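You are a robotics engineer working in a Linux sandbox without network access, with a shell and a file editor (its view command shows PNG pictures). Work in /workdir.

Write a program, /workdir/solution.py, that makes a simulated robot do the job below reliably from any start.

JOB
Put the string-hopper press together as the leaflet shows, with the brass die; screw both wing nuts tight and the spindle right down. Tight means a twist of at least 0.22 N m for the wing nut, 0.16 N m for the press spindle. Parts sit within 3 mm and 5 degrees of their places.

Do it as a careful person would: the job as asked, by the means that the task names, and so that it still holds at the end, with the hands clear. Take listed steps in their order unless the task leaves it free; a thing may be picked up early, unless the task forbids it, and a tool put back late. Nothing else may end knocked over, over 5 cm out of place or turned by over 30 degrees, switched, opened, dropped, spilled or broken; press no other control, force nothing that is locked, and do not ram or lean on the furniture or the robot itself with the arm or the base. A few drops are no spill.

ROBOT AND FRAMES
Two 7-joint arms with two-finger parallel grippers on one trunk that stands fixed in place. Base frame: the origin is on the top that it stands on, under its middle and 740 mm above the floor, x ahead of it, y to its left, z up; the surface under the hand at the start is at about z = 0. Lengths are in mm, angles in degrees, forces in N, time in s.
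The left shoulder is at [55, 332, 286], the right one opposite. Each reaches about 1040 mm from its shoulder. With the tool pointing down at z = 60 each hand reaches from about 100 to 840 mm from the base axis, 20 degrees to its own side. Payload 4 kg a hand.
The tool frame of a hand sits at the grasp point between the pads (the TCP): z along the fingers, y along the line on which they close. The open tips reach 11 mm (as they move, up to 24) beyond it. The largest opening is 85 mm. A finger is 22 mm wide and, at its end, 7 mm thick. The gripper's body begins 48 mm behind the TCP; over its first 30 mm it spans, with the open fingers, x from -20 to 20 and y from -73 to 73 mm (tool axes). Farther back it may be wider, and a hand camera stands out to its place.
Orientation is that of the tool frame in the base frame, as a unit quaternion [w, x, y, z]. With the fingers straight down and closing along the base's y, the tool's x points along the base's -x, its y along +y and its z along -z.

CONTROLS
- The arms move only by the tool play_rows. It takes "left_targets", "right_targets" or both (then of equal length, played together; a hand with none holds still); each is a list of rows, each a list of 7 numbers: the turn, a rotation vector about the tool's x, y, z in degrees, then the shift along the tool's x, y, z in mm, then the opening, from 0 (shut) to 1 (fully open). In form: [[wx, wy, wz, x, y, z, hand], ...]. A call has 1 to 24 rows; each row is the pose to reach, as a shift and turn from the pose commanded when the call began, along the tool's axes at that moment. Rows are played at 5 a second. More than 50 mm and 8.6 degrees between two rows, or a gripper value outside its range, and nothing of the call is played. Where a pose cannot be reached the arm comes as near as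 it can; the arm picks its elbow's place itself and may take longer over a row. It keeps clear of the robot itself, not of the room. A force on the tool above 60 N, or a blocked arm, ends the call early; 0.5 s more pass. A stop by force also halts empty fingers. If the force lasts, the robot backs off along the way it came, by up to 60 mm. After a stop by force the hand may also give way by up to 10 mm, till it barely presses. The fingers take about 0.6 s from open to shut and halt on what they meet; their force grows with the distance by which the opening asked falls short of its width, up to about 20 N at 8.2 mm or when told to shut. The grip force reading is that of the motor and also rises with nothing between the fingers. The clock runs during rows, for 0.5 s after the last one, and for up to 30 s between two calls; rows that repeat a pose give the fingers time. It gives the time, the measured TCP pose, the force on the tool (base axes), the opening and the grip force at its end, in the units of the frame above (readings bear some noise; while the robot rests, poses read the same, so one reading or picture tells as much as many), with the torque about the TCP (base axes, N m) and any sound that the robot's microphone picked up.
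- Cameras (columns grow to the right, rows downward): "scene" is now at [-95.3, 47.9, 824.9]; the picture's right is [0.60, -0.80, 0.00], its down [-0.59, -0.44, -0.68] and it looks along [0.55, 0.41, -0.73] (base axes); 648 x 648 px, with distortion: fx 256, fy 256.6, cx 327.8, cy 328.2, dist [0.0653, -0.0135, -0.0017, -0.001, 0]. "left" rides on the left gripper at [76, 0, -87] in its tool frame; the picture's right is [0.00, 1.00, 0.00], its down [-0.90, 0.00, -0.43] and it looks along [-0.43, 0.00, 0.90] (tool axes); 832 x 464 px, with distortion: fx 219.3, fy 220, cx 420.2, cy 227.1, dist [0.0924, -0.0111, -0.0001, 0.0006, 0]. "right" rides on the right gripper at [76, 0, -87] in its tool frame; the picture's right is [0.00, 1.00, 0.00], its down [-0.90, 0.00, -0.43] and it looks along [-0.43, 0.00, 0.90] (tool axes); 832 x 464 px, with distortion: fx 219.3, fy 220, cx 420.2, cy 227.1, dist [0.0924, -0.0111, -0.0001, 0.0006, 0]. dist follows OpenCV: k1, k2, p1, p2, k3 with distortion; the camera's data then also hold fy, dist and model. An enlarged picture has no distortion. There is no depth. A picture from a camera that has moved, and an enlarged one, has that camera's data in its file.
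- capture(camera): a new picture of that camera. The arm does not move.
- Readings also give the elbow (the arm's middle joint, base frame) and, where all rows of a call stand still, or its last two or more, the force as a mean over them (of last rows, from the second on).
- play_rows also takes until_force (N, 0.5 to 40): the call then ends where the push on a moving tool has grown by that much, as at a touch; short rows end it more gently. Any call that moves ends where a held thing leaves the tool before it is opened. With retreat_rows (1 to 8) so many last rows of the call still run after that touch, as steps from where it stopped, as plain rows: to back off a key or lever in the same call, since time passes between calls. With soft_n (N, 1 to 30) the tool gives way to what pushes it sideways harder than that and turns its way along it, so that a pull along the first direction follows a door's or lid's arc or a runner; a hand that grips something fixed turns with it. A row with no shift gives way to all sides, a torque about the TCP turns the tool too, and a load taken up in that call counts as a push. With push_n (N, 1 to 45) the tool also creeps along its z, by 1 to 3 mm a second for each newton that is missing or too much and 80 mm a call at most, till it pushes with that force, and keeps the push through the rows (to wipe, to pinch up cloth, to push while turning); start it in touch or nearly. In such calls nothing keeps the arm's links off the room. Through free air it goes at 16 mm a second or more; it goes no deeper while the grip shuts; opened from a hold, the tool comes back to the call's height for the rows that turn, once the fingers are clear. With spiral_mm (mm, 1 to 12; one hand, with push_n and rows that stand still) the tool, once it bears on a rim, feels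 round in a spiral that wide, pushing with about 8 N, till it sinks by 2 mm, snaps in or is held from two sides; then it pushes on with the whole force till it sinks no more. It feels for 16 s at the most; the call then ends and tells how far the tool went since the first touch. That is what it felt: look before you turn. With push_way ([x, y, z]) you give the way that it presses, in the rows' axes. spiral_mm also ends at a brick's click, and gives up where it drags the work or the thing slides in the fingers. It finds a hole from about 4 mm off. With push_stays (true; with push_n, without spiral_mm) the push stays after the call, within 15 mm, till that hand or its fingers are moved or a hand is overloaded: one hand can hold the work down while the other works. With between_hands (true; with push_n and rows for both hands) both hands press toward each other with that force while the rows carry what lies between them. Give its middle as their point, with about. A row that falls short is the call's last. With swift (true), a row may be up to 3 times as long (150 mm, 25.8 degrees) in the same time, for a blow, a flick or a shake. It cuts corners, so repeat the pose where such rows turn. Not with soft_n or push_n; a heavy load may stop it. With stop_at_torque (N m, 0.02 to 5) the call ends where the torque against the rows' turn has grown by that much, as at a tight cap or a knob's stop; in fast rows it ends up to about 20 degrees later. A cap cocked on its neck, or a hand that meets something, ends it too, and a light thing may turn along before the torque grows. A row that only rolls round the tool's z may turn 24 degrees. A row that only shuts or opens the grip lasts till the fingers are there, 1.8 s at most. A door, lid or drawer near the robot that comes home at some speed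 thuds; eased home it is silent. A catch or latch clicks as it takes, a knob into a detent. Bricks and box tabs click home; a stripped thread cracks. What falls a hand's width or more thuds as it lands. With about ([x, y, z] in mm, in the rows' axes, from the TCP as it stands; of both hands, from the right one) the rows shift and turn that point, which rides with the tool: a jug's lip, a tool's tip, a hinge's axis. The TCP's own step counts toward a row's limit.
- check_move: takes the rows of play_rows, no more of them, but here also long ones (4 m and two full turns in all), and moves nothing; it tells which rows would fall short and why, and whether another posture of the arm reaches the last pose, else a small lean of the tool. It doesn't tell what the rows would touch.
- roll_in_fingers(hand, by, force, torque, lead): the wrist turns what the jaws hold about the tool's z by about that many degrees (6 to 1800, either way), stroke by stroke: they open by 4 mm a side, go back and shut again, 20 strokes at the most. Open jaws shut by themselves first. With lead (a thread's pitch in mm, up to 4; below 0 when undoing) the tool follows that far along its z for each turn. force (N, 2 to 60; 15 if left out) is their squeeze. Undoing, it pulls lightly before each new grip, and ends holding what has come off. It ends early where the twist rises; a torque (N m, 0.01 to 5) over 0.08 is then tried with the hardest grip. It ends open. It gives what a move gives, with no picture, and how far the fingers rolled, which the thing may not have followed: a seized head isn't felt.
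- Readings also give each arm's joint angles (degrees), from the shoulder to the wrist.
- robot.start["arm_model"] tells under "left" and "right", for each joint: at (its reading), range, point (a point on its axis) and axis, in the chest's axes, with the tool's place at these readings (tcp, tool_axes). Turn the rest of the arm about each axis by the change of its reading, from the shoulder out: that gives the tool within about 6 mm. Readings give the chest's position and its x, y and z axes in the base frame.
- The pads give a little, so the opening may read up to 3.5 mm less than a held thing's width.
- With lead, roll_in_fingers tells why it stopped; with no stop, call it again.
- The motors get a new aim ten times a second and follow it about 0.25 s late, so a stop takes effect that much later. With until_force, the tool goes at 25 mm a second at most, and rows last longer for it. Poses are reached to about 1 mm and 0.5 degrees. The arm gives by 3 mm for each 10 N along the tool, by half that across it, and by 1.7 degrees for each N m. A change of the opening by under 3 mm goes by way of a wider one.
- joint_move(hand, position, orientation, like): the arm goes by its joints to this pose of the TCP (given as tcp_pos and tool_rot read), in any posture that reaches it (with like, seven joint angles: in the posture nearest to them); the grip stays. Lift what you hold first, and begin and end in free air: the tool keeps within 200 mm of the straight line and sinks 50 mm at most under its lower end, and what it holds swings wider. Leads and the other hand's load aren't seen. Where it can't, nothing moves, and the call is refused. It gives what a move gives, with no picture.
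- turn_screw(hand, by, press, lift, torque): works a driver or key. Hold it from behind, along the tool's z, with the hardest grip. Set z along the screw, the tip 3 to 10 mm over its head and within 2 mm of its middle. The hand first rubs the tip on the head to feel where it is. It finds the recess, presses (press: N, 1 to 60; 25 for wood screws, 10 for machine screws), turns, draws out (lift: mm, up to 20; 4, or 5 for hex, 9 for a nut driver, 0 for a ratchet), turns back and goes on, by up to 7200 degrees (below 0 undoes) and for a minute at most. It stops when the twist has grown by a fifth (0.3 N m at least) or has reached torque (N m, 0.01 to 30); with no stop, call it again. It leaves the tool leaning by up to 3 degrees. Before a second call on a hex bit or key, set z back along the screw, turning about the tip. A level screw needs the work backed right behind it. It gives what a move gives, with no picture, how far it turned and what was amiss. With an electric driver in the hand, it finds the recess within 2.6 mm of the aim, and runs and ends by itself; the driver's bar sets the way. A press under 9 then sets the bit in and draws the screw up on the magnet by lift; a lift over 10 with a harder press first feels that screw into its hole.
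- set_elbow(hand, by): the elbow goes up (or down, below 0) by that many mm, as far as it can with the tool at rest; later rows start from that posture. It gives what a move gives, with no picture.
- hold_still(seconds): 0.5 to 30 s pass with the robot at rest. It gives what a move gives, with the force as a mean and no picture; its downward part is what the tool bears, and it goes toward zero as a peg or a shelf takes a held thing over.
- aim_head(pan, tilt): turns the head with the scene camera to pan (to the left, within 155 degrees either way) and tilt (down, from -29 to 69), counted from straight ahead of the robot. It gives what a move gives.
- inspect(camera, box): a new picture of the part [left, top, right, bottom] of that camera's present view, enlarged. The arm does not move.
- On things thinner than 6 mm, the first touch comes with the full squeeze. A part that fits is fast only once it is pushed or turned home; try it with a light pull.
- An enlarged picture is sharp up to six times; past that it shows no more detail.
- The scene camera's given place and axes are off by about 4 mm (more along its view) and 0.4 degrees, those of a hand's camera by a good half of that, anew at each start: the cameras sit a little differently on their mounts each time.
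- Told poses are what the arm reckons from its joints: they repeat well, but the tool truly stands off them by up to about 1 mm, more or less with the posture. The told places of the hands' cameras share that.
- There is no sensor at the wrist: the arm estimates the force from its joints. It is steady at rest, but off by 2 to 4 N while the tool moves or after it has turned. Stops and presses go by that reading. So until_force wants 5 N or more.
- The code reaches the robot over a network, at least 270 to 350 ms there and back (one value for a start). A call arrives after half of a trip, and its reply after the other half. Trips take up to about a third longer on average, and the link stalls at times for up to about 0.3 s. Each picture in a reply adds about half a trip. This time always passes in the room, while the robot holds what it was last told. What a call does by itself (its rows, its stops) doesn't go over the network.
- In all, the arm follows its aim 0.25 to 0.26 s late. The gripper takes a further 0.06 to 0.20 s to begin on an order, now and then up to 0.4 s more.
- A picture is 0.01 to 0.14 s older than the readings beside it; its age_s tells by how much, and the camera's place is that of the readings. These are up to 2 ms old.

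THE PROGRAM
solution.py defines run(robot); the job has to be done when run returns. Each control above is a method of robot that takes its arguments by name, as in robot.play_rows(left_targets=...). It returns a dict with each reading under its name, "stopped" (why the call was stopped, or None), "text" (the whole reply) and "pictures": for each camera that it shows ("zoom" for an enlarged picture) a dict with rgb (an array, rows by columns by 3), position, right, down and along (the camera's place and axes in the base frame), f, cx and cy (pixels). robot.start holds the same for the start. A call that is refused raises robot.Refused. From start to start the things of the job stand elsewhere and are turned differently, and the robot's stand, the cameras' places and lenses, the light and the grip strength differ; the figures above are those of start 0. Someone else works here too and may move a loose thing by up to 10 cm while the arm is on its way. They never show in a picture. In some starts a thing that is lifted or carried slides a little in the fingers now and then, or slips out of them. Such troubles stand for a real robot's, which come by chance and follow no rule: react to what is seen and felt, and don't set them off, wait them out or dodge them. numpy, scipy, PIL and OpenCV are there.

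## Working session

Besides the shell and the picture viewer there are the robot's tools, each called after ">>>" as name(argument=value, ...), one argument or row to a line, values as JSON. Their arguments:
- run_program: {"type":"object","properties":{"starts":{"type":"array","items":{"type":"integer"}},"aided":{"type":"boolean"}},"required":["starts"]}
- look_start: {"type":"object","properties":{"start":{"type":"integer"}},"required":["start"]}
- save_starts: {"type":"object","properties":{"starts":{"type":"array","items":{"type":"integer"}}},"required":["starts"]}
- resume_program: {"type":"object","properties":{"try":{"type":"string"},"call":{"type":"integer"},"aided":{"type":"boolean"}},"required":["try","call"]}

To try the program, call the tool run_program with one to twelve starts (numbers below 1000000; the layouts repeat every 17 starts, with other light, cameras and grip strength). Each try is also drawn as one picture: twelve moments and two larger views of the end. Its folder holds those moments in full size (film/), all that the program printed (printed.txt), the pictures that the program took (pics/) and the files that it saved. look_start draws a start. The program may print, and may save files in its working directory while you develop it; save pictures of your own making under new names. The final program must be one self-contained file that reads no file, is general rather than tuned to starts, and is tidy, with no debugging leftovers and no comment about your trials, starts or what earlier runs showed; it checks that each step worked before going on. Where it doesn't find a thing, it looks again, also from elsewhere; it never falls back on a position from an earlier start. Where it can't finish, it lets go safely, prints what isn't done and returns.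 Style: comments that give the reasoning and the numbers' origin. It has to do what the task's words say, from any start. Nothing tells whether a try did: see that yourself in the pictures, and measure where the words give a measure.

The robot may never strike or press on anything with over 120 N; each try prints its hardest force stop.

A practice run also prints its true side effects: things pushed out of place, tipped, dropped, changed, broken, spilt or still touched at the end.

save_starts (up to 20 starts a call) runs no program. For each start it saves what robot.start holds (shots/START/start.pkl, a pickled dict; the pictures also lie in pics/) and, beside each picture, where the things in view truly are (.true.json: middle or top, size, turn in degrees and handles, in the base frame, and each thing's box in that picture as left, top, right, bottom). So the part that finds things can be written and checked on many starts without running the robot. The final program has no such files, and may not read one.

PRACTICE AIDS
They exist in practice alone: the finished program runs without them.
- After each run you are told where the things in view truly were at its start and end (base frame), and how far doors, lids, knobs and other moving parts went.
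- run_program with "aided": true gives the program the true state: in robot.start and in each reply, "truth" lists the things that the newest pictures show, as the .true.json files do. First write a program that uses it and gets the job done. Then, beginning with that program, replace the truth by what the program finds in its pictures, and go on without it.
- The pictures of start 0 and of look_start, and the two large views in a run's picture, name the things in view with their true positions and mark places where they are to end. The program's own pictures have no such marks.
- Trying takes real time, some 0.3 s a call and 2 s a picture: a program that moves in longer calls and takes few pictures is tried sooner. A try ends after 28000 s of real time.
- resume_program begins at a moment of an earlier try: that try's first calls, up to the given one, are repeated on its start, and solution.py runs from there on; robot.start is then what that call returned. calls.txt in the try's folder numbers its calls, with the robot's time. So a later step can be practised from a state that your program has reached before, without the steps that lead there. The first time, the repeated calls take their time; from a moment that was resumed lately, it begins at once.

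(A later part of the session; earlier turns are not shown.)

>>> run_program(
  starts=[326,327,328,329,330,331,332,333,334,335,336,337],
)

```text
start 326: the program ran to its end; ended at 1041 s after 502 calls; force stops 0; side effects: none; picture: runs/051_start326/film.png
truly, at the start (base frame, mm): press stand middle [373.0, 537.0, 97.0], turned -144.0 degrees; brass die middle [288.0, 673.0, 8.0], turned -93.0 degrees; press barrel middle [526.0, 734.0, 28.0], turned 50.0 degrees; wooden piston middle [460.0, 689.0, 36.0], turned -77.0 degrees; press bridge middle [499.0, 469.0, 11.0], turned 52.0 degrees; wing nut middle [169.0, 530.0, 12.0], turned -128.0 degrees; wing nut middle [176.0, 454.0, 12.0], turned -137.0 degrees; press spindle middle [317.0, 251.0, 13.0], turned 44.0 degrees; leaflet middle [218.0, -91.0, 133.0], turned -135.0 degrees; brown mailer tuck flap middle [130.0, 39.0, 2.0], turned to -0.0 degrees (shut 90.0, open 0.0); brown mailer left lid wing middle [149.0, 172.0, 2.0], turned to 0.0 degrees (shut 90.0, open 0.0); leaflet middle [595.0, 282.0, 133.0], turned -133.0 degrees; brown mailer lid middle [72.0, 97.0, 2.0], turned to -0.0 degrees (shut 90.0, open 0.0); spindle holder middle [283.0, 361.0, 26.0], turned -135.0 degrees; brown mailer left inner wall middle [88.0, 356.0, 2.0], turned to 0.0 degrees (shut 90.0, open 0.0)
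truly, at the end (base frame, mm): press stand middle [372.0, 537.0, 97.0], turned -144.0 degrees; brass die middle [372.0, 538.0, 74.0], turned -118.0 degrees; press barrel middle [372.0, 537.0, 97.0], turned 117.0 degrees; wooden piston middle [372.0, 538.0, 105.0], turned -147.0 degrees; press bridge middle [372.0, 538.0, 180.0], turned 36.0 degrees; wing nut middle [314.0, 495.0, 197.0], turned 83.0 degrees; wing nut middle [430.0, 579.0, 197.0], turned -88.0 degrees; press spindle middle [372.0, 538.0, 188.0], turned 48.0 degrees; spindle holder middle [283.0, 361.0, 26.0], turned -135.0 degrees; star die middle [591.0, 583.0, 8.0], turned 45.0 degrees; leaflet middle [218.0, -91.0, 133.0], turned -135.0 degrees; leaflet middle [595.0, 282.0, 133.0], turned -133.0 degrees
truly, parts that move: brown mailer tuck flap turns from 90 (shut) to 0 (open) degrees: -0 at the start, -0 to -0 on the way, -0 at the end; brown mailer left lid wing turns from 90 (shut) to 0 (open) degrees: 0 at the start, 0 to 0 on the way, 0 at the end; brown mailer lid turns from 90 (shut) to 0 (open) degrees: -0 at the start, -0 to -0 on the way, -0 at the end; brown mailer left inner wall turns from 90 (shut) to 0 (open) degrees: 0 at the start, 0 to 0 on the way, 0 at the end; brown mailer left front ear turns from 90 (shut) to 0 (open) degrees: -0 at the start, -0 to -0 on the way, -0 at the end; brown mailer left outer wall turns from 90 (shut) to 0 (open) degrees: -0 at the start, -0 to -0 on the way, -0 at the end; brown mailer left wall top turns from 90 (shut) to 0 (open) degrees: 0 at the start, 0 to 0 on the way, 0 at the end; brown mailer left back ear turns from 90 (shut) to 0 (open) degrees: 0 at the start, 0 to 0 on the way, 0 at the end
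The press is put together and tight.

start 327: the program ran to its end; ended at 1102 s after 485 calls; force stops 0; side effects: none; picture: runs/051_start327/film.png
truly, at the start (base frame, mm): press stand middle [235.0, -215.0, 97.0], turned 89.0 degrees; brass die middle [370.0, -481.0, 8.0], turned 74.0 degrees; press barrel middle [388.0, -172.0, 28.0], turned -55.0 degrees; wooden piston middle [183.0, -510.0, 36.0], turned 76.0 degrees; press bridge middle [81.0, -189.0, 11.0], turned -124.0 degrees; wing nut middle [398.0, -54.0, 12.0], turned 22.0 degrees; wing nut middle [328.0, -32.0, 12.0], turned 178.0 degrees; press spindle middle [253.0, 18.0, 12.0], turned 158.0 degrees; oil cup middle [368.0, -569.0, 14.0], turned 65.0 degrees; oil cup middle [282.0, -564.0, 14.0], turned 120.0 degrees; oil cup middle [369.0, -659.0, 14.0], turned 100.0 degrees; brown mailer left inner wall middle [290.0, 86.0, 2.0], turned to -0.0 degrees (shut 90.0, open 0.0); oil cup middle [290.0, -654.0, 14.0], turned 90.0 degrees; brown mailer left front ear middle [376.0, 163.0, 2.0], turned to -0.0 degrees (shut 90.0, open 0.0); brown mailer left wall top middle [290.0, 120.0, 2.0], turned to -0.0 degrees (shut 90.0, open 0.0); lotus knob middle [185.0, -575.0, 27.0], turned -90.0 degrees
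truly, at the end (base frame, mm): press stand middle [235.0, -215.0, 97.0], turned 89.0 degrees; brass die middle [236.0, -215.0, 74.0], turned -153.0 degrees; press barrel middle [236.0, -215.0, 97.0], turned -71.0 degrees; wooden piston middle [236.0, -216.0, 105.0], turned 165.0 degrees; press bridge middle [236.0, -216.0, 180.0], turned 90.0 degrees; wing nut middle [234.0, -287.0, 197.0], turned 63.0 degrees; wing nut middle [236.0, -143.0, 197.0], turned 160.0 degrees; press spindle middle [236.0, -216.0, 188.0], turned -168.0 degrees; spindle holder middle [155.0, -55.0, 26.0], turned 90.0 degrees; brown mailer middle [290.0, 280.0, 2.0], turned 90.0 degrees; brown mailer front wall middle [377.0, 280.0, 2.0], turned to 0.0 degrees (shut 90.0, open 0.0); brown mailer right outer wall middle [290.0, 406.0, 2.0], turned to -0.0 degrees (shut 90.0, open 0.0); brown mailer right front ear middle [376.0, 397.0, 2.0], turned to -0.0 degrees (shut 90.0, open 0.0); brown mailer right wall top middle [290.0, 440.0, 2.0], turned to -0.0 degrees (shut 90.0, open 0.0); brown mailer back wall middle [203.0, 280.0, 2.0], turned to -0.0 degrees (shut 90.0, open 0.0); brown mailer right back ear middle [204.0, 397.0, 2.0], turned to 0.0 degrees (shut 90.0, open 0.0)
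truly, parts that move: brown mailer left inner wall turns from 90 (shut) to 0 (open) degrees: -0 at the start, -0 to -0 on the way, -0 at the end; brown mailer left front ear turns from 90 (shut) to 0 (open) degrees: -0 at the start, -0 to -0 on the way, -0 at the end; brown mailer left wall top turns from 90 (shut) to 0 (open) degrees: -0 at the start, -0 to -0 on the way, -0 at the end; brown mailer front wall turns from 90 (shut) to 0 (open) degrees: -0 at the start, -0 to -0 on the way, 0 at the end; brown mailer left outer wall turns from 90 (shut) to 0 (open) degrees: 0 at the start, 0 to 0 on the way, 0 at the end; brown mailer right outer wall turns from 90 (shut) to 0 (open) degrees: -0 at the start, -0 to -0 on the way, -0 at the end; brown mailer right front ear turns from 90 (shut) to 0 (open) degrees: -0 at the start, -0 to -0 on the way, -0 at the end; brown mailer right wall top turns from 90 (shut) to 0 (open) degrees: -0 at the start, -0 to -0 on the way, -0 at the end
The press is put together and tight.

start 328: the program ran to its end; ended at 1145 s after 544 calls; force stops 0; side effects: none; picture: runs/051_start328/film.png
truly, at the start (base frame, mm): press stand middle [377.0, 602.0, 97.0], turned 119.0 degrees; brass die middle [416.0, 783.0, 8.0], turned 176.0 degrees; press barrel middle [289.0, 766.0, 28.0], turned 90.0 degrees; wooden piston middle [503.0, 724.0, 36.0], turned 162.0 degrees; press bridge middle [473.0, 410.0, 11.0], turned 31.0 degrees; wing nut middle [195.0, 467.0, 12.0], turned -20.0 degrees; wing nut middle [242.0, 529.0, 12.0], turned -53.0 degrees; press spindle middle [361.0, 301.0, 13.0], turned 37.0 degrees; leaflet middle [218.0, -91.0, 133.0], turned -135.0 degrees; oil cup middle [496.0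, 874.0, 14.0], turned -160.0 degrees; brown mailer tuck flap middle [130.0, 39.0, 2.0], turned to -0.0 degrees (shut 90.0, open 0.0); brown mailer left lid wing middle [149.0, 172.0, 2.0], turned to 0.0 degrees (shut 90.0, open 0.0); oil cup middle [554.0, 810.0, 14.0], turned -105.0 degrees
truly, at the end (base frame, mm): press stand middle [377.0, 602.0, 97.0], turned 119.0 degrees; brass die middle [378.0, 602.0, 74.0], turned -171.0 degrees; press barrel middle [378.0, 603.0, 97.0], turned 103.0 degrees; wooden piston middle [378.0, 604.0, 105.0], turned 145.0 degrees; press bridge middle [378.0, 603.0, 180.0], turned 119.0 degrees; wing nut middle [343.0, 665.0, 197.0], turned 102.0 degrees; wing nut middle [412.0, 539.0, 197.0], turned -93.0 degrees; press spindle middle [378.0, 603.0, 188.0], turned 41.0 degrees; star die middle [591.0, 583.0, 8.0], turned 45.0 degrees; spindle holder middle [283.0, 361.0, 26.0], turned -135.0 degrees; leaflet middle [218.0, -91.0, 133.0], turned -135.0 degrees; oil cup middle [554.0, 810.0, 14.0], turned -105.0 degrees; leaflet middle [635.0, 358.0, 133.0], turned -135.0 degrees; lotus knob middle [629.0, 749.0, 27.0], turned 45.0 degrees
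truly, parts that move: brown mailer tuck flap turns from 90 (shut) to 0 (open) degrees: -0 at the start, -0 to -0 on the way, -0 at the end; brown mailer left lid wing turns from 90 (shut) to 0 (open) degrees: 0 at the start, 0 to 0 on the way, 0 at the end; brown mailer left inner wall turns from 90 (shut) to 0 (open) degrees: 0 at the start, 0 to 0 on the way, 0 at the end; brown mailer left wall top turns from 90 (shut) to 0 (open) degrees: 0 at the start, 0 to 0 on the way, 0 at the end; brown mailer left back ear turns from 90 (shut) to 0 (open) degrees: 0 at the start, 0 to 0 on the way, 0 at the end; brown mailer left outer wall turns from 90 (shut) to 0 (open) degrees: -0 at the start, -0 to -0 on the way, -0 at the end; brown mailer left front ear turns from 90 (shut) to 0 (open) degrees: -0 at the start, -0 to -0 on the way, -0 at the end; brown mailer back wall turns from 90 (shut) to 0 (open) degrees: -0 at the start, -0 to -0 on the way, -0 at the end
spindle: the stand is not where it was; trying again
The press is put together and tight.

start 329: the program ran to its end; ended at 1423 s after 672 calls; force stops 0; side effects: none; picture: runs/051_start329/film.png
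truly, at the start (base frame, mm): press stand middle [388.0, 551.0, 97.0], turned -132.0 degrees; brass die middle [397.0, 756.0, 8.0], turned 175.0 degrees; press barrel middle [272.0, 607.0, 28.0], turned -129.0 degrees; wooden piston middle [588.0, 650.0, 36.0], turned -9.0 degrees; press bridge middle [466.0, 401.0, 11.0], turned -100.0 degrees; wing nut middle [209.0, 577.0, 12.0], turned -164.0 degrees; wing nut middle [225.0, 498.0, 12.0], turned 108.0 degrees; press spindle middle [201.0, 398.0, 13.0], turned 135.0 degrees; leaflet middle [252.0, -122.0, 133.0], turned -136.0 degrees; spindle holder middle [318.0, 325.0, 26.0], turned -135.0 degrees; brown mailer tuck flap middle [166.0, 4.0, 2.0], turned to -0.0 degrees (shut 90.0, open 0.0); brown mailer left lid wing middle [184.0, 137.0, 2.0], turned to 0.0 degrees (shut 90.0, open 0.0); brown mailer lid middle [108.0, 62.0, 2.0], turned to -0.0 degrees (shut 90.0, open 0.0); leaflet middle [631.0, 304.0, 133.0], turned -137.0 degrees; star die middle [626.0, 548.0, 8.0], turned 45.0 degrees
truly, at the end (base frame, mm): press stand middle [388.0, 551.0, 97.0], turned -133.0 degrees; brass die middle [388.0, 552.0, 74.0], turned 163.0 degrees; press barrel middle [387.0, 552.0, 97.0], turned -142.0 degrees; wooden piston middle [388.0, 552.0, 105.0], turned -81.0 degrees; press bridge middle [388.0, 553.0, 180.0], turned -133.0 degrees; wing nut middle [339.0, 498.0, 197.0], turned -100.0 degrees; wing nut middle [437.0, 604.0, 197.0], turned 89.0 degrees; press spindle middle [388.0, 553.0, 188.0], turned 107.0 degrees; leaflet middle [252.0, -122.0, 133.0], turned -136.0 degrees; spindle holder middle [318.0, 325.0, 26.0], turned -135.0 degrees; star die middle [626.0, 548.0, 8.0], turned 45.0 degrees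; leaflet middle [631.0, 304.0, 133.0], turned -137.0 degrees
truly, parts that move: brown mailer tuck flap turns from 90 (shut) to 0 (open) degrees: -0 at the start, -0 to -0 on the way, -0 at the end; brown mailer left lid wing turns from 90 (shut) to 0 (open) degrees: 0 at the start, 0 to 0 on the way, 0 at the end; brown mailer lid turns from 90 (shut) to 0 (open) degrees: -0 at the start, -0 to -0 on the way, -0 at the end; brown mailer left inner wall turns from 90 (shut) to 0 (open) degrees: 0 at the start, 0 to 0 on the way, 0 at the end; brown mailer left wall top turns from 90 (shut) to 0 (open) degrees: 0 at the start, 0 to 0 on the way, 0 at the end; brown mailer left front ear turns from 90 (shut) to 0 (open) degrees: -0 at the start, -0 to -0 on the way, -0 at the end; brown mailer left back ear turns from 90 (shut) to 0 (open) degrees: 0 at the start, 0 to 0 on the way, 0 at the end; brown mailer left outer wall turns from 90 (shut) to 0 (open) degrees: -0 at the start, -0 to -0 on the way, -0 at the end
wing nut: it is not where it was; trying again
The press is put together and tight.

start 330: the program ran to its end; ended at 1184 s after 551 calls; force stops 0; side effects: none; picture: runs/051_start330/film.png
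truly, at the start (base frame, mm): press stand middle [357.0, 548.0, 97.0], turned -135.0 degrees; brass die middle [477.0, 729.0, 8.0], turned 121.0 degrees; press barrel middle [305.0, 661.0, 28.0], turned 42.0 degrees; wooden piston middle [587.0, 699.0, 36.0], turned -87.0 degrees; press bridge middle [435.0, 419.0, 11.0], turned -102.0 degrees; wing nut middle [205.0, 490.0, 12.0], turned 158.0 degrees; press spindle middle [344.0, 266.0, 13.0], turned 104.0 degrees; leaflet middle [218.0, -91.0, 133.0], turned -135.0 degrees; spindle holder middle [283.0, 361.0, 26.0], turned -135.0 degrees; leaflet middle [610.0, 284.0, 133.0], turned -136.0 degrees; star die middle [591.0, 583.0, 8.0], turned 45.0 degrees; brown mailer tuck flap middle [130.0, 39.0, 2.0], turned to -0.0 degrees (shut 90.0, open 0.0); brown mailer left lid wing middle [149.0, 172.0, 2.0], turned to 0.0 degrees (shut 90.0, open 0.0); brown mailer lid middle [72.0, 97.0, 2.0], turned to -0.0 degrees (shut 90.0, open 0.0); brown mailer left back ear middle [94.0, 242.0, 2.0], turned to 0.0 degrees (shut 90.0, open 0.0)
truly, at the end (base frame, mm): press stand middle [357.0, 548.0, 97.0], turned -135.0 degrees; brass die middle [358.0, 548.0, 74.0], turned 121.0 degrees; press barrel middle [358.0, 549.0, 97.0], turned -34.0 degrees; wooden piston middle [358.0, 549.0, 105.0], turned -132.0 degrees; press bridge middle [358.0, 549.0, 180.0], turned -135.0 degrees; wing nut middle [306.0, 497.0, 197.0], turned -90.0 degrees; wing nut middle [408.0, 599.0, 197.0], turned 101.0 degrees; press spindle middle [358.0, 549.0, 188.0], turned 46.0 degrees; spindle holder middle [283.0, 361.0, 26.0], turned -135.0 degrees; star die middle [591.0, 583.0, 8.0], turned 45.0 degrees; leaflet middle [218.0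, -91.0, 133.0], turned -135.0 degrees
truly, parts that move: brown mailer tuck flap turns from 90 (shut) to 0 (open) degrees: -0 at the start, -0 to -0 on the way, -0 at the end; brown mailer left lid wing turns from 90 (shut) to 0 (open) degrees: 0 at the start, 0 to 0 on the way, 0 at the end; brown mailer lid turns from 90 (shut) to 0 (open) degrees: -0 at the start, -0 to -0 on the way, -0 at the end; brown mailer left back ear turns from 90 (shut) to 0 (open) degrees: 0 at the start, 0 to 0 on the way, 0 at the end; brown mailer left inner wall turns from 90 (shut) to 0 (open) degrees: 0 at the start, 0 to 0 on the way, 0 at the end; brown mailer left wall top turns from 90 (shut) to 0 (open) degrees: 0 at the start, 0 to 0 on the way, 0 at the end; brown mailer left front ear turns from 90 (shut) to 0 (open) degrees: -0 at the start, -0 to -0 on the way, -0 at the end; brown mailer left outer wall turns from 90 (shut) to 0 (open) degrees: -0 at the start, -0 to -0 on the way, -0 at the end
spindle: it does not stand on its thread; trying again
spindle: it does not stand on its thread; trying again
The press is put together and tight.

start 331: the program ran to its end; ended at 1175 s after 561 calls; force stops 0; side effects: none; picture: runs/051_start331/film.png
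truly, at the start (base frame, mm): press stand middle [367.0, 595.0, 97.0], turned -133.0 degrees; brass die middle [177.0, 575.0, 8.0], turned 141.0 degrees; press barrel middle [436.0, 762.0, 28.0], turned 14.0 degrees; wooden piston middle [523.0, 691.0, 36.0], turned 34.0 degrees; press bridge middle [430.0, 414.0, 11.0], turned -125.0 degrees; wing nut middle [204.0, 491.0, 12.0], turned 172.0 degrees; press spindle middle [317.0, 250.0, 13.0], turned -40.0 degrees; leaflet middle [218.0, -91.0, 133.0], turned -135.0 degrees; brown mailer tuck flap middle [130.0, 39.0, 2.0], turned to -0.0 degrees (shut 90.0, open 0.0); brown mailer left lid wing middle [149.0, 172.0, 2.0], turned to 0.0 degrees (shut 90.0, open 0.0); spindle holder middle [283.0, 361.0, 26.0], turned -135.0 degrees; leaflet middle [618.0, 368.0, 133.0], turned -138.0 degrees; star die middle [591.0, 583.0, 8.0], turned 45.0 degrees; brown mailer lid middle [72.0, 97.0, 2.0], turned to -0.0 degrees (shut 90.0, open 0.0)
truly, at the end (base frame, mm): press stand middle [367.0, 595.0, 97.0], turned -133.0 degrees; brass die middle [367.0, 595.0, 74.0], turned -168.0 degrees; press barrel middle [366.0, 596.0, 97.0], turned -30.0 degrees; wooden piston middle [367.0, 595.0, 105.0], turned 80.0 degrees; press bridge middle [367.0, 596.0, 180.0], turned -133.0 degrees; wing nut middle [318.0, 543.0, 197.0], turned -80.0 degrees; wing nut middle [417.0, 648.0, 197.0], turned 106.0 degrees; press spindle middle [367.0, 596.0, 188.0], turned 51.0 degrees; spindle holder middle [283.0, 361.0, 26.0], turned -135.0 degrees; star die middle [591.0, 583.0, 8.0], turned 45.0 degrees; leaflet middle [618.0, 368.0, 133.0], turned -138.0 degrees; leaflet middle [218.0, -91.0, 133.0], turned -135.0 degrees
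truly, parts that move: brown mailer tuck flap turns from 90 (shut) to 0 (open) degrees: -0 at the start, -0 to -0 on the way, -0 at the end; brown mailer left lid wing turns from 90 (shut) to 0 (open) degrees: 0 at the start, 0 to 0 on the way, 0 at the end; brown mailer lid turns from 90 (shut) to 0 (open) degrees: -0 at the start, -0 to -0 on the way, -0 at the end; brown mailer left inner wall turns from 90 (shut) to 0 (open) degrees: 0 at the start, 0 to 0 on the way, 0 at the end; brown mailer left front ear turns from 90 (shut) to 0 (open) degrees: -0 at the start, -0 to -0 on the way, -0 at the end; brown mailer left outer wall turns from 90 (shut) to 0 (open) degrees: -0 at the start, -0 to -0 on the way, -0 at the end; brown mailer left back ear turns from 90 (shut) to 0 (open) degrees: 0 at the start, 0 to 0 on the way, 0 at the end; brown mailer front wall turns from 90 (shut) to 0 (open) degrees: 0 at the start, 0 to 0 on the way, 0 at the end
brass die: it is not where it was; trying again
The press is put together and tight.

start 332: the program ran to its end; ended at 1211 s after 603 calls; force stops 0; side effects: none; picture: runs/051_start332/film.png
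truly, at the start (base frame, mm): press stand middle [197.0, -400.0, 97.0], turned 85.0 degrees; press barrel middle [272.0, -569.0, 28.0], turned 174.0 degrees; wooden piston middle [65.0, -681.0, 36.0], turned 67.0 degrees; press bridge middle [319.0, -300.0, 11.0], turned -89.0 degrees; wing nut middle [356.0, -117.0, 12.0], turned 117.0 degrees; wing nut middle [249.0, -210.0, 12.0], turned 28.0 degrees; press spindle middle [72.0, -116.0, 13.0], turned 174.0 degrees; oil cup middle [318.0, -719.0, 14.0], turned 65.0 degrees; oil cup middle [319.0, -809.0, 14.0], turned 100.0 degrees; oil cup middle [232.0, -714.0, 14.0], turned 120.0 degrees; brown mailer left front ear middle [326.0, 13.0, 2.0], turned to -0.0 degrees (shut 90.0, open 0.0); oil cup middle [240.0, -804.0, 14.0], turned 90.0 degrees; brown mailer front wall middle [327.0, 130.0, 2.0], turned to 0.0 degrees (shut 90.0, open 0.0); brown mailer left wall top middle [240.0, -30.0, 2.0], turned to 0.0 degrees (shut 90.0, open 0.0); brown mailer left outer wall middle [240.0, 3.0, 2.0], turned to -0.0 degrees (shut 90.0, open 0.0); brown mailer left inner wall middle [240.0, -64.0, 2.0], turned to 0.0 degrees (shut 90.0, open 0.0)
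truly, at the end (base frame, mm): press stand middle [197.0, -400.0, 97.0], turned 85.0 degrees; brass die middle [198.0, -400.0, 74.0], turned -174.0 degrees; press barrel middle [198.0, -400.0, 97.0], turned 169.0 degrees; wooden piston middle [198.0, -401.0, 105.0], turned 107.0 degrees; press bridge middle [198.0, -400.0, 180.0], turned 85.0 degrees; wing nut middle [204.0, -328.0, 197.0], turned 55.0 degrees; wing nut middle [191.0, -472.0, 197.0], turned -178.0 degrees; press spindle middle [198.0, -400.0, 188.0], turned 162.0 degrees; brown mailer right inner wall middle [240.0, 323.0, 2.0], turned to -0.0 degrees (shut 90.0, open 0.0); brown mailer right front ear middle [326.0, 247.0, 2.0], turned to -0.0 degrees (shut 90.0, open 0.0); brown mailer right wall top middle [240.0, 290.0, 2.0], turned to -0.0 degrees (shut 90.0, open 0.0); brown mailer right outer wall middle [240.0, 256.0, 2.0], turned to 0.0 degrees (shut 90.0, open 0.0); oil cup middle [232.0, -714.0, 14.0], turned 120.0 degrees; oil cup middle [318.0, -719.0, 14.0], turned 65.0 degrees
truly, parts that move: brown mailer left front ear turns from 90 (shut) to 0 (open) degrees: -0 at the start, -0 to -0 on the way, -0 at the end; brown mailer front wall turns from 90 (shut) to 0 (open) degrees: 0 at the start, 0 to 0 on the way, 0 at the end; brown mailer left wall top turns from 90 (shut) to 0 (open) degrees: 0 at the start, 0 to 0 on the way, 0 at the end; brown mailer left outer wall turns from 90 (shut) to 0 (open) degrees: -0 at the start, -0 to -0 on the way, -0 at the end; brown mailer left inner wall turns from 90 (shut) to 0 (open) degrees: 0 at the start, 0 to 0 on the way, -0 at the end; brown mailer back wall turns from 90 (shut) to 0 (open) degrees: -0 at the start, -0 to -0 on the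 way, 0 at the end; brown mailer right front ear turns from 90 (shut) to 0 (open) degrees: -0 at the start, -0 to -0 on the way, -0 at the end; brown mailer left back ear turns from 90 (shut) to 0 (open) degrees: 0 at the start, 0 to 0 on the way, 0 at the end
brass die: the fingers did not close on it; trying again
wing nut: stopped in row 2 (right hand): the held thing left the tool; the commanded pose is now the measured one; trying again
The press is put together and tight.

start 333: the program ran to its end; ended at 1564 s after 684 calls; force stops 0; side effects: none; picture: runs/051_start333/film.png
truly, at the start (base frame, mm): press stand middle [300.0, 600.0, 97.0], turned -94.0 degrees; brass die middle [372.0, 779.0, 8.0], turned 35.0 degrees; press barrel middle [438.0, 704.0, 28.0], turned 12.0 degrees; wooden piston middle [542.0, 652.0, 36.0], turned 9.0 degrees; press bridge middle [416.0, 343.0, 11.0], turned 46.0 degrees; wing nut middle [123.0, 548.0, 12.0], turned -90.0 degrees; wing nut middle [166.0, 388.0, 12.0], turned 136.0 degrees; press spindle middle [451.0, 487.0, 13.0], turned 46.0 degrees; leaflet middle [218.0, -91.0, 133.0], turned -135.0 degrees; spindle holder middle [283.0, 361.0, 26.0], turned -135.0 degrees; brown mailer tuck flap middle [130.0, 39.0, 2.0], turned to -0.0 degrees (shut 90.0, open 0.0); leaflet middle [666.0, 361.0, 133.0], turned -133.0 degrees; brown mailer left lid wing middle [149.0, 172.0, 2.0], turned to 0.0 degrees (shut 90.0, open 0.0)
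truly, at the end (base frame, mm): press stand middle [300.0, 600.0, 97.0], turned -94.0 degrees; press bridge middle [301.0, 600.0, 180.0], turned 86.0 degrees; wing nut middle [123.0, 548.0, 12.0], turned -90.0 degrees; wing nut middle [166.0, 388.0, 12.0], turned 136.0 degrees; press spindle middle [451.0, 487.0, 13.0], turned 46.0 degrees; spindle holder middle [283.0, 361.0, 26.0], turned -135.0 degrees; brown mailer left lid wing middle [149.0, 172.0, 2.0], turned to 0.0 degrees (shut 90.0, open 0.0); brown mailer left back ear middle [94.0, 242.0, 2.0], turned to 0.0 degrees (shut 90.0, open 0.0); leaflet middle [218.0, -91.0, 133.0], turned -135.0 degrees; brown mailer left inner wall middle [88.0, 356.0, 2.0], turned to 0.0 degrees (shut 90.0, open 0.0); brown mailer tuck flap middle [130.0, 39.0, 2.0], turned to -0.0 degrees (shut 90.0, open 0.0)
truly, parts that move: brown mailer tuck flap turns from 90 (shut) to 0 (open) degrees: -0 at the start, -0 to -0 on the way, -0 at the end; brown mailer left lid wing turns from 90 (shut) to 0 (open) degrees: 0 at the start, 0 to 0 on the way, 0 at the end; brown mailer left inner wall turns from 90 (shut) to 0 (open) degrees: 0 at the start, 0 to 0 on the way, 0 at the end; brown mailer left front ear turns from 90 (shut) to 0 (open) degrees: -0 at the start, -0 to -0 on the way, -0 at the end; brown mailer left outer wall turns from 90 (shut) to 0 (open) degrees: -0 at the start, -0 to -0 on the way, -0 at the end; brown mailer left wall top turns from 90 (shut) to 0 (open) degrees: 0 at the start, 0 to 0 on the way, 0 at the end; brown mailer left back ear turns from 90 (shut) to 0 (open) degrees: 0 at the start, 0 to 0 on the way, 0 at the end; brown mailer lid turns from 90 (shut) to 0 (open) degrees: -0 at the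 start, -0 to -0 on the way, -0 at the end
brass die: stopped in row 7 (left hand): the held thing left the tool; the commanded pose is now the measured one; trying again
brass die: stopped in row 2 (left hand): the held thing left the tool; the commanded pose is now the measured one; trying again
brass die: the arm fell short of its pose; trying again
brass die: the arm finds no way there; trying again
brass die: the arm finds no way there; trying again
brass die: the arm finds no way there; trying again
wing nut: the hands find no way to move it; trying again
wing nut: the hands find no way to move it; trying again
wing nut: the hands find no way to move it; trying again
wing nut: the hands find no way to move it; trying again
wing nut: the hands find no way to move it; trying again
wing nut: the hands find no way to move it; trying again
wing nut: the hands find no way to move it; trying again
wing nut: the hands find no way to move it; trying again
wing nut: the hands find no way to move it; trying again
wing nut: the hands find no way to move it; trying again
wing nut: the hands find no way to move it; trying again
wing nut: the hands find no way to move it; trying again
wing nut: the hands find no way to move it; trying again
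wing nut: the hands find no way to move it; trying again
wing nut: the hands find no way to move it; trying again
wing nut: the hands find no way to move it; trying again
wing nut: the hands find no way to move it; trying again
wing nut: the hands find no way to move it; trying again
wing nut: the hands find no way to move it; trying again
wing nut: the hands find no way to move it; trying again
wing nut: the hands find no way to move it; trying again
wing nut: the hands find no way to move it; trying again
wing nut: the hands find no way to move it; trying again
wing nut: the hands find no way to move it; trying again
wing nut: the hands find no way to move it; trying again
wing nut: the hands find no way to move it; trying again
wing nut: the hands find no way to move it; trying again
wing nut: the hands find no way to move it; trying again
wing nut: the hands find no way to move it; trying again
wing nut: the hands find no way to move it; trying again
Stopped: the wing nut would not go into its place
Not done: wing nut, wing nut, spindle

start 334: the program ran to its end; ended at 1069 s after 493 calls; force stops 0; side effects: none; picture: runs/051_start334/film.png
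truly, at the start (base frame, mm): press stand middle [398.0, 497.0, 97.0], turned 59.0 degrees; brass die middle [335.0, 708.0, 8.0], turned 60.0 degrees; press barrel middle [430.0, 744.0, 28.0], turned 134.0 degrees; wooden piston middle [255.0, 638.0, 36.0], turned -110.0 degrees; press bridge middle [463.0, 370.0, 11.0], turned 41.0 degrees; wing nut middle [225.0, 556.0, 12.0], turned -143.0 degrees; wing nut middle [185.0, 433.0, 12.0], turned 24.0 degrees; press spindle middle [247.0, 411.0, 35.0], turned 52.0 degrees; leaflet middle [218.0, -91.0, 133.0], turned -135.0 degrees; brown mailer tuck flap middle [130.0, 39.0, 2.0], turned to -0.0 degrees (shut 90.0, open 0.0); brown mailer left lid wing middle [149.0, 172.0, 2.0], turned to 0.0 degrees (shut 90.0, open 0.0); leaflet middle [608.0, 310.0, 133.0], turned -134.0 degrees; spindle holder middle [284.0, 360.0, 26.0], turned -135.0 degrees; brown mailer lid middle [72.0, 97.0, 2.0], turned to -0.0 degrees (shut 90.0, open 0.0); brown mailer left back ear middle [94.0, 242.0, 2.0], turned to 0.0 degrees (shut 90.0, open 0.0)
truly, at the end (base frame, mm): press stand middle [398.0, 497.0, 97.0], turned 59.0 degrees; brass die middle [399.0, 496.0, 74.0], turned 59.0 degrees; press barrel middle [399.0, 496.0, 97.0], turned 104.0 degrees; wooden piston middle [399.0, 497.0, 105.0], turned -156.0 degrees; press bridge middle [398.0, 496.0, 180.0], turned -121.0 degrees; wing nut middle [361.0, 435.0, 197.0], turned -112.0 degrees; wing nut middle [435.0, 558.0, 197.0], turned 89.0 degrees; press spindle middle [398.0, 496.0, 188.0], turned 89.0 degrees; spindle holder middle [284.0, 360.0, 26.0], turned -135.0 degrees; leaflet middle [608.0, 310.0, 133.0], turned -134.0 degrees; star die middle [591.0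, 583.0, 8.0], turned 45.0 degrees; leaflet middle [218.0, -91.0, 133.0], turned -135.0 degrees
truly, parts that move: brown mailer tuck flap turns from 90 (shut) to 0 (open) degrees: -0 at the start, -0 to -0 on the way, -0 at the end; brown mailer left lid wing turns from 90 (shut) to 0 (open) degrees: 0 at the start, 0 to 0 on the way, 0 at the end; brown mailer lid turns from 90 (shut) to 0 (open) degrees: -0 at the start, -0 to -0 on the way, -0 at the end; brown mailer left back ear turns from 90 (shut) to 0 (open) degrees: 0 at the start, 0 to 0 on the way, 0 at the end; brown mailer left inner wall turns from 90 (shut) to 0 (open) degrees: 0 at the start, 0 to 0 on the way, 0 at the end; brown mailer left wall top turns from 90 (shut) to 0 (open) degrees: 0 at the start, 0 to 0 on the way, 0 at the end; brown mailer left front ear turns from 90 (shut) to 0 (open) degrees: -0 at the start, -0 to -0 on the way, -0 at the end; brown mailer left outer wall turns from 90 (shut) to 0 (open) degrees: -0 at the start, -0 to -0 on the way, -0 at the end
The press is put together and tight.

start 335: the simulator could not run this start; take another

start 336: the program ran to its end; ended at 1149 s after 527 calls; force stops 0; side effects: none; picture: runs/051_start336/film.png
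truly, at the start (base frame, mm): press stand middle [372.0, 546.0, 97.0], turned -143.0 degrees; brass die middle [157.0, 502.0, 8.0], turned -7.0 degrees; press barrel middle [381.0, 787.0, 28.0], turned 99.0 degrees; wooden piston middle [657.0, 645.0, 36.0], turned 139.0 degrees; press bridge middle [494.0, 468.0, 11.0], turned -141.0 degrees; wing nut middle [182.0, 366.0, 12.0], turned 64.0 degrees; wing nut middle [222.0, 433.0, 12.0], turned 169.0 degrees; press spindle middle [398.0, 322.0, 13.0], turned -42.0 degrees; leaflet middle [218.0, -91.0, 133.0], turned -135.0 degrees; spindle holder middle [283.0, 361.0, 26.0], turned -135.0 degrees; leaflet middle [622.0, 308.0, 133.0], turned -133.0 degrees; brown mailer tuck flap middle [130.0, 39.0, 2.0], turned to -0.0 degrees (shut 90.0, open 0.0); brown mailer left lid wing middle [149.0, 172.0, 2.0], turned to 0.0 degrees (shut 90.0, open 0.0); brown mailer lid middle [72.0, 97.0, 2.0], turned to -0.0 degrees (shut 90.0, open 0.0); brown mailer left back ear middle [94.0, 242.0, 2.0], turned to 0.0 degrees (shut 90.0, open 0.0); star die middle [591.0, 583.0, 8.0], turned 45.0 degrees
truly, at the end (base frame, mm): press stand middle [372.0, 546.0, 97.0], turned -143.0 degrees; brass die middle [372.0, 545.0, 74.0], turned -180.0 degrees; press barrel middle [373.0, 546.0, 97.0], turned 16.0 degrees; wooden piston middle [373.0, 545.0, 105.0], turned 176.0 degrees; press bridge middle [373.0, 545.0, 180.0], turned -143.0 degrees; wing nut middle [315.0, 502.0, 197.0], turned -85.0 degrees; wing nut middle [429.0, 589.0, 197.0], turned -77.0 degrees; press spindle middle [373.0, 545.0, 188.0], turned 51.0 degrees; spindle holder middle [283.0, 361.0, 26.0], turned -135.0 degrees; star die middle [591.0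, 583.0, 8.0], turned 45.0 degrees; leaflet middle [218.0, -91.0, 133.0], turned -135.0 degrees; leaflet middle [622.0, 308.0, 133.0], turned -133.0 degrees
truly, parts that move: brown mailer tuck flap turns from 90 (shut) to 0 (open) degrees: -0 at the start, -0 to -0 on the way, -0 at the end; brown mailer left lid wing turns from 90 (shut) to 0 (open) degrees: 0 at the start, 0 to 0 on the way, 0 at the end; brown mailer lid turns from 90 (shut) to 0 (open) degrees: -0 at the start, -0 to -0 on the way, -0 at the end; brown mailer left back ear turns from 90 (shut) to 0 (open) degrees: 0 at the start, 0 to 0 on the way, 0 at the end; brown mailer left inner wall turns from 90 (shut) to 0 (open) degrees: 0 at the start, 0 to 0 on the way, 0 at the end; brown mailer left front ear turns from 90 (shut) to 0 (open) degrees: -0 at the start, -0 to -0 on the way, -0 at the end; brown mailer left outer wall turns from 90 (shut) to 0 (open) degrees: -0 at the start, -0 to -0 on the way, -0 at the end; brown mailer front wall turns from 90 (shut) to 0 (open) degrees: 0 at the start, 0 to 0 on the way, 0 at the end
spindle: the arm fell short of its pose; trying again
The press is put together and tight.

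start 337: the program ran to its end; ended at 1288 s after 598 calls; force stops 0; side effects: none; picture: runs/051_start337/film.png
truly, at the start (base frame, mm): press stand middle [343.0, 616.0, 97.0], turned 50.0 degrees; brass die middle [444.0, 795.0, 8.0], turned -108.0 degrees; press barrel middle [234.0, 705.0, 28.0], turned -45.0 degrees; wooden piston middle [304.0, 759.0, 36.0], turned -138.0 degrees; press bridge middle [436.0, 474.0, 11.0], turned 53.0 degrees; wing nut middle [179.0, 532.0, 12.0], turned -177.0 degrees; wing nut middle [236.0, 427.0, 12.0], turned 171.0 degrees; press spindle middle [398.0, 296.0, 13.0], turned -111.0 degrees; leaflet middle [218.0, -91.0, 133.0], turned -135.0 degrees; brown mailer tuck flap middle [130.0, 39.0, 2.0], turned to -0.0 degrees (shut 90.0, open 0.0); brown mailer left lid wing middle [149.0, 172.0, 2.0], turned to 0.0 degrees (shut 90.0, open 0.0)
truly, at the end (base frame, mm): press stand middle [343.0, 616.0, 97.0], turned 50.0 degrees; brass die middle [343.0, 616.0, 74.0], turned -43.0 degrees; press barrel middle [343.0, 616.0, 97.0], turned -115.0 degrees; wooden piston middle [343.0, 616.0, 105.0], turned -88.0 degrees; press bridge middle [344.0, 617.0, 180.0], turned 50.0 degrees; wing nut middle [296.0, 561.0, 197.0], turned 107.0 degrees; wing nut middle [389.0, 671.0, 197.0], turned 110.0 degrees; press spindle middle [344.0, 617.0, 188.0], turned -114.0 degrees; spindle holder middle [283.0, 361.0, 26.0], turned -135.0 degrees; leaflet middle [218.0, -91.0, 133.0], turned -135.0 degrees; star die middle [591.0, 583.0, 8.0], turned 45.0 degrees
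truly, parts that move: brown mailer tuck flap turns from 90 (shut) to 0 (open) degrees: -0 at the start, -0 to -0 on the way, -0 at the end; brown mailer left lid wing turns from 90 (shut) to 0 (open) degrees: 0 at the start, 0 to 0 on the way, 0 at the end; brown mailer left inner wall turns from 90 (shut) to 0 (open) degrees: 0 at the start, 0 to 0 on the way, 0 at the end; brown mailer left front ear turns from 90 (shut) to 0 (open) degrees: -0 at the start, -0 to -0 on the way, -0 at the end; brown mailer left back ear turns from 90 (shut) to 0 (open) degrees: 0 at the start, 0 to 0 on the way, 0 at the end; brown mailer left wall top turns from 90 (shut) to 0 (open) degrees: 0 at the start, 0 to 0 on the way, 0 at the end; brown mailer left outer wall turns from 90 (shut) to 0 (open) degrees: -0 at the start, -0 to -0 on the way, -0 at the end; brown mailer back wall turns from 90 (shut) to 0 (open) degrees: -0 at the start, -0 to -0 on the way, -0 at the end
brass die: it is not where it was; trying again
brass die: it is not where it was; trying again
wing nut: stopped in row 7 (left hand): the held thing left the tool; the commanded pose is now the measured one; trying again
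The press is put together and tight.
```

```bash
cd /workdir; ls; cmp solution.py dev/clean_051.py && echo same; ls runs | tail -15; cat runs/051_start333/printed.txt | head -60; wc -l src/*
```

```text
dev
lay.py
lg.sh
mk.sh
pics
runs
shots
solution.py
src
start0
same
049_start321
049_start323
049_start325
050_start315
051_start326
051_start327
051_start328
051_start329
051_start330
051_start331
051_start332
051_start333
051_start334
051_start336
051_start337
brass die: stopped in row 7 (left hand): the held thing left the tool; the commanded pose is now the measured one; trying again
brass die: stopped in row 2 (left hand): the held thing left the tool; the commanded pose is now the measured one; trying again
brass die: the arm fell short of its pose; trying again
brass die: the arm finds no way there; trying again
brass die: the arm finds no way there; trying again
brass die: the arm finds no way there; trying again
wing nut: the hands find no way to move it; trying again
wing nut: the hands find no way to move it; trying again
wing nut: the hands find no way to move it; trying again
wing nut: the hands find no way to move it; trying again
wing nut: the hands find no way to move it; trying again
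wing nut: the hands find no way to move it; trying again
wing nut: the hands find no way to move it; trying again
wing nut: the hands find no way to move it; trying again
wing nut: the hands find no way to move it; trying again
wing nut: the hands find no way to move it; trying again
wing nut: the hands find no way to move it; trying again
wing nut: the hands find no way to move it; trying again
wing nut: the hands find no way to move it; trying again
wing nut: the hands find no way to move it; trying again
wing nut: the hands find no way to move it; trying again
wing nut: the hands find no way to move it; trying again
wing nut: the hands find no way to move it; trying again
wing nut: the hands find no way to move it; trying again
wing nut: the hands find no way to move it; trying again
wing nut: the hands find no way to move it; trying again
wing nut: the hands find no way to move it; trying again
wing nut: the hands find no way to move it; trying again
wing nut: the hands find no way to move it; trying again
wing nut: the hands find no way to move it; trying again
wing nut: the hands find no way to move it; trying again
wing nut: the hands find no way to move it; trying again
wing nut: the hands find no way to move it; trying again
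wing nut: the hands find no way to move it; trying again
wing nut: the hands find no way to move it; trying again
wing nut: the hands find no way to move it; trying again
Stopped: the wing nut would not go into its place
Not done: wing nut, wing nut, spindle
   90 src/a_geometry.py
  186 src/b_solids.py
   79 src/c_parts.py
  100 src/d_views.py
  217 src/e_finding.py
  197 src/f_arm.py
   51 src/g_camera.py
  132 src/h_things.py
  164 src/i_room.py
  210 src/j_plan.py
  452 src/k_job.py
 1878 total
```

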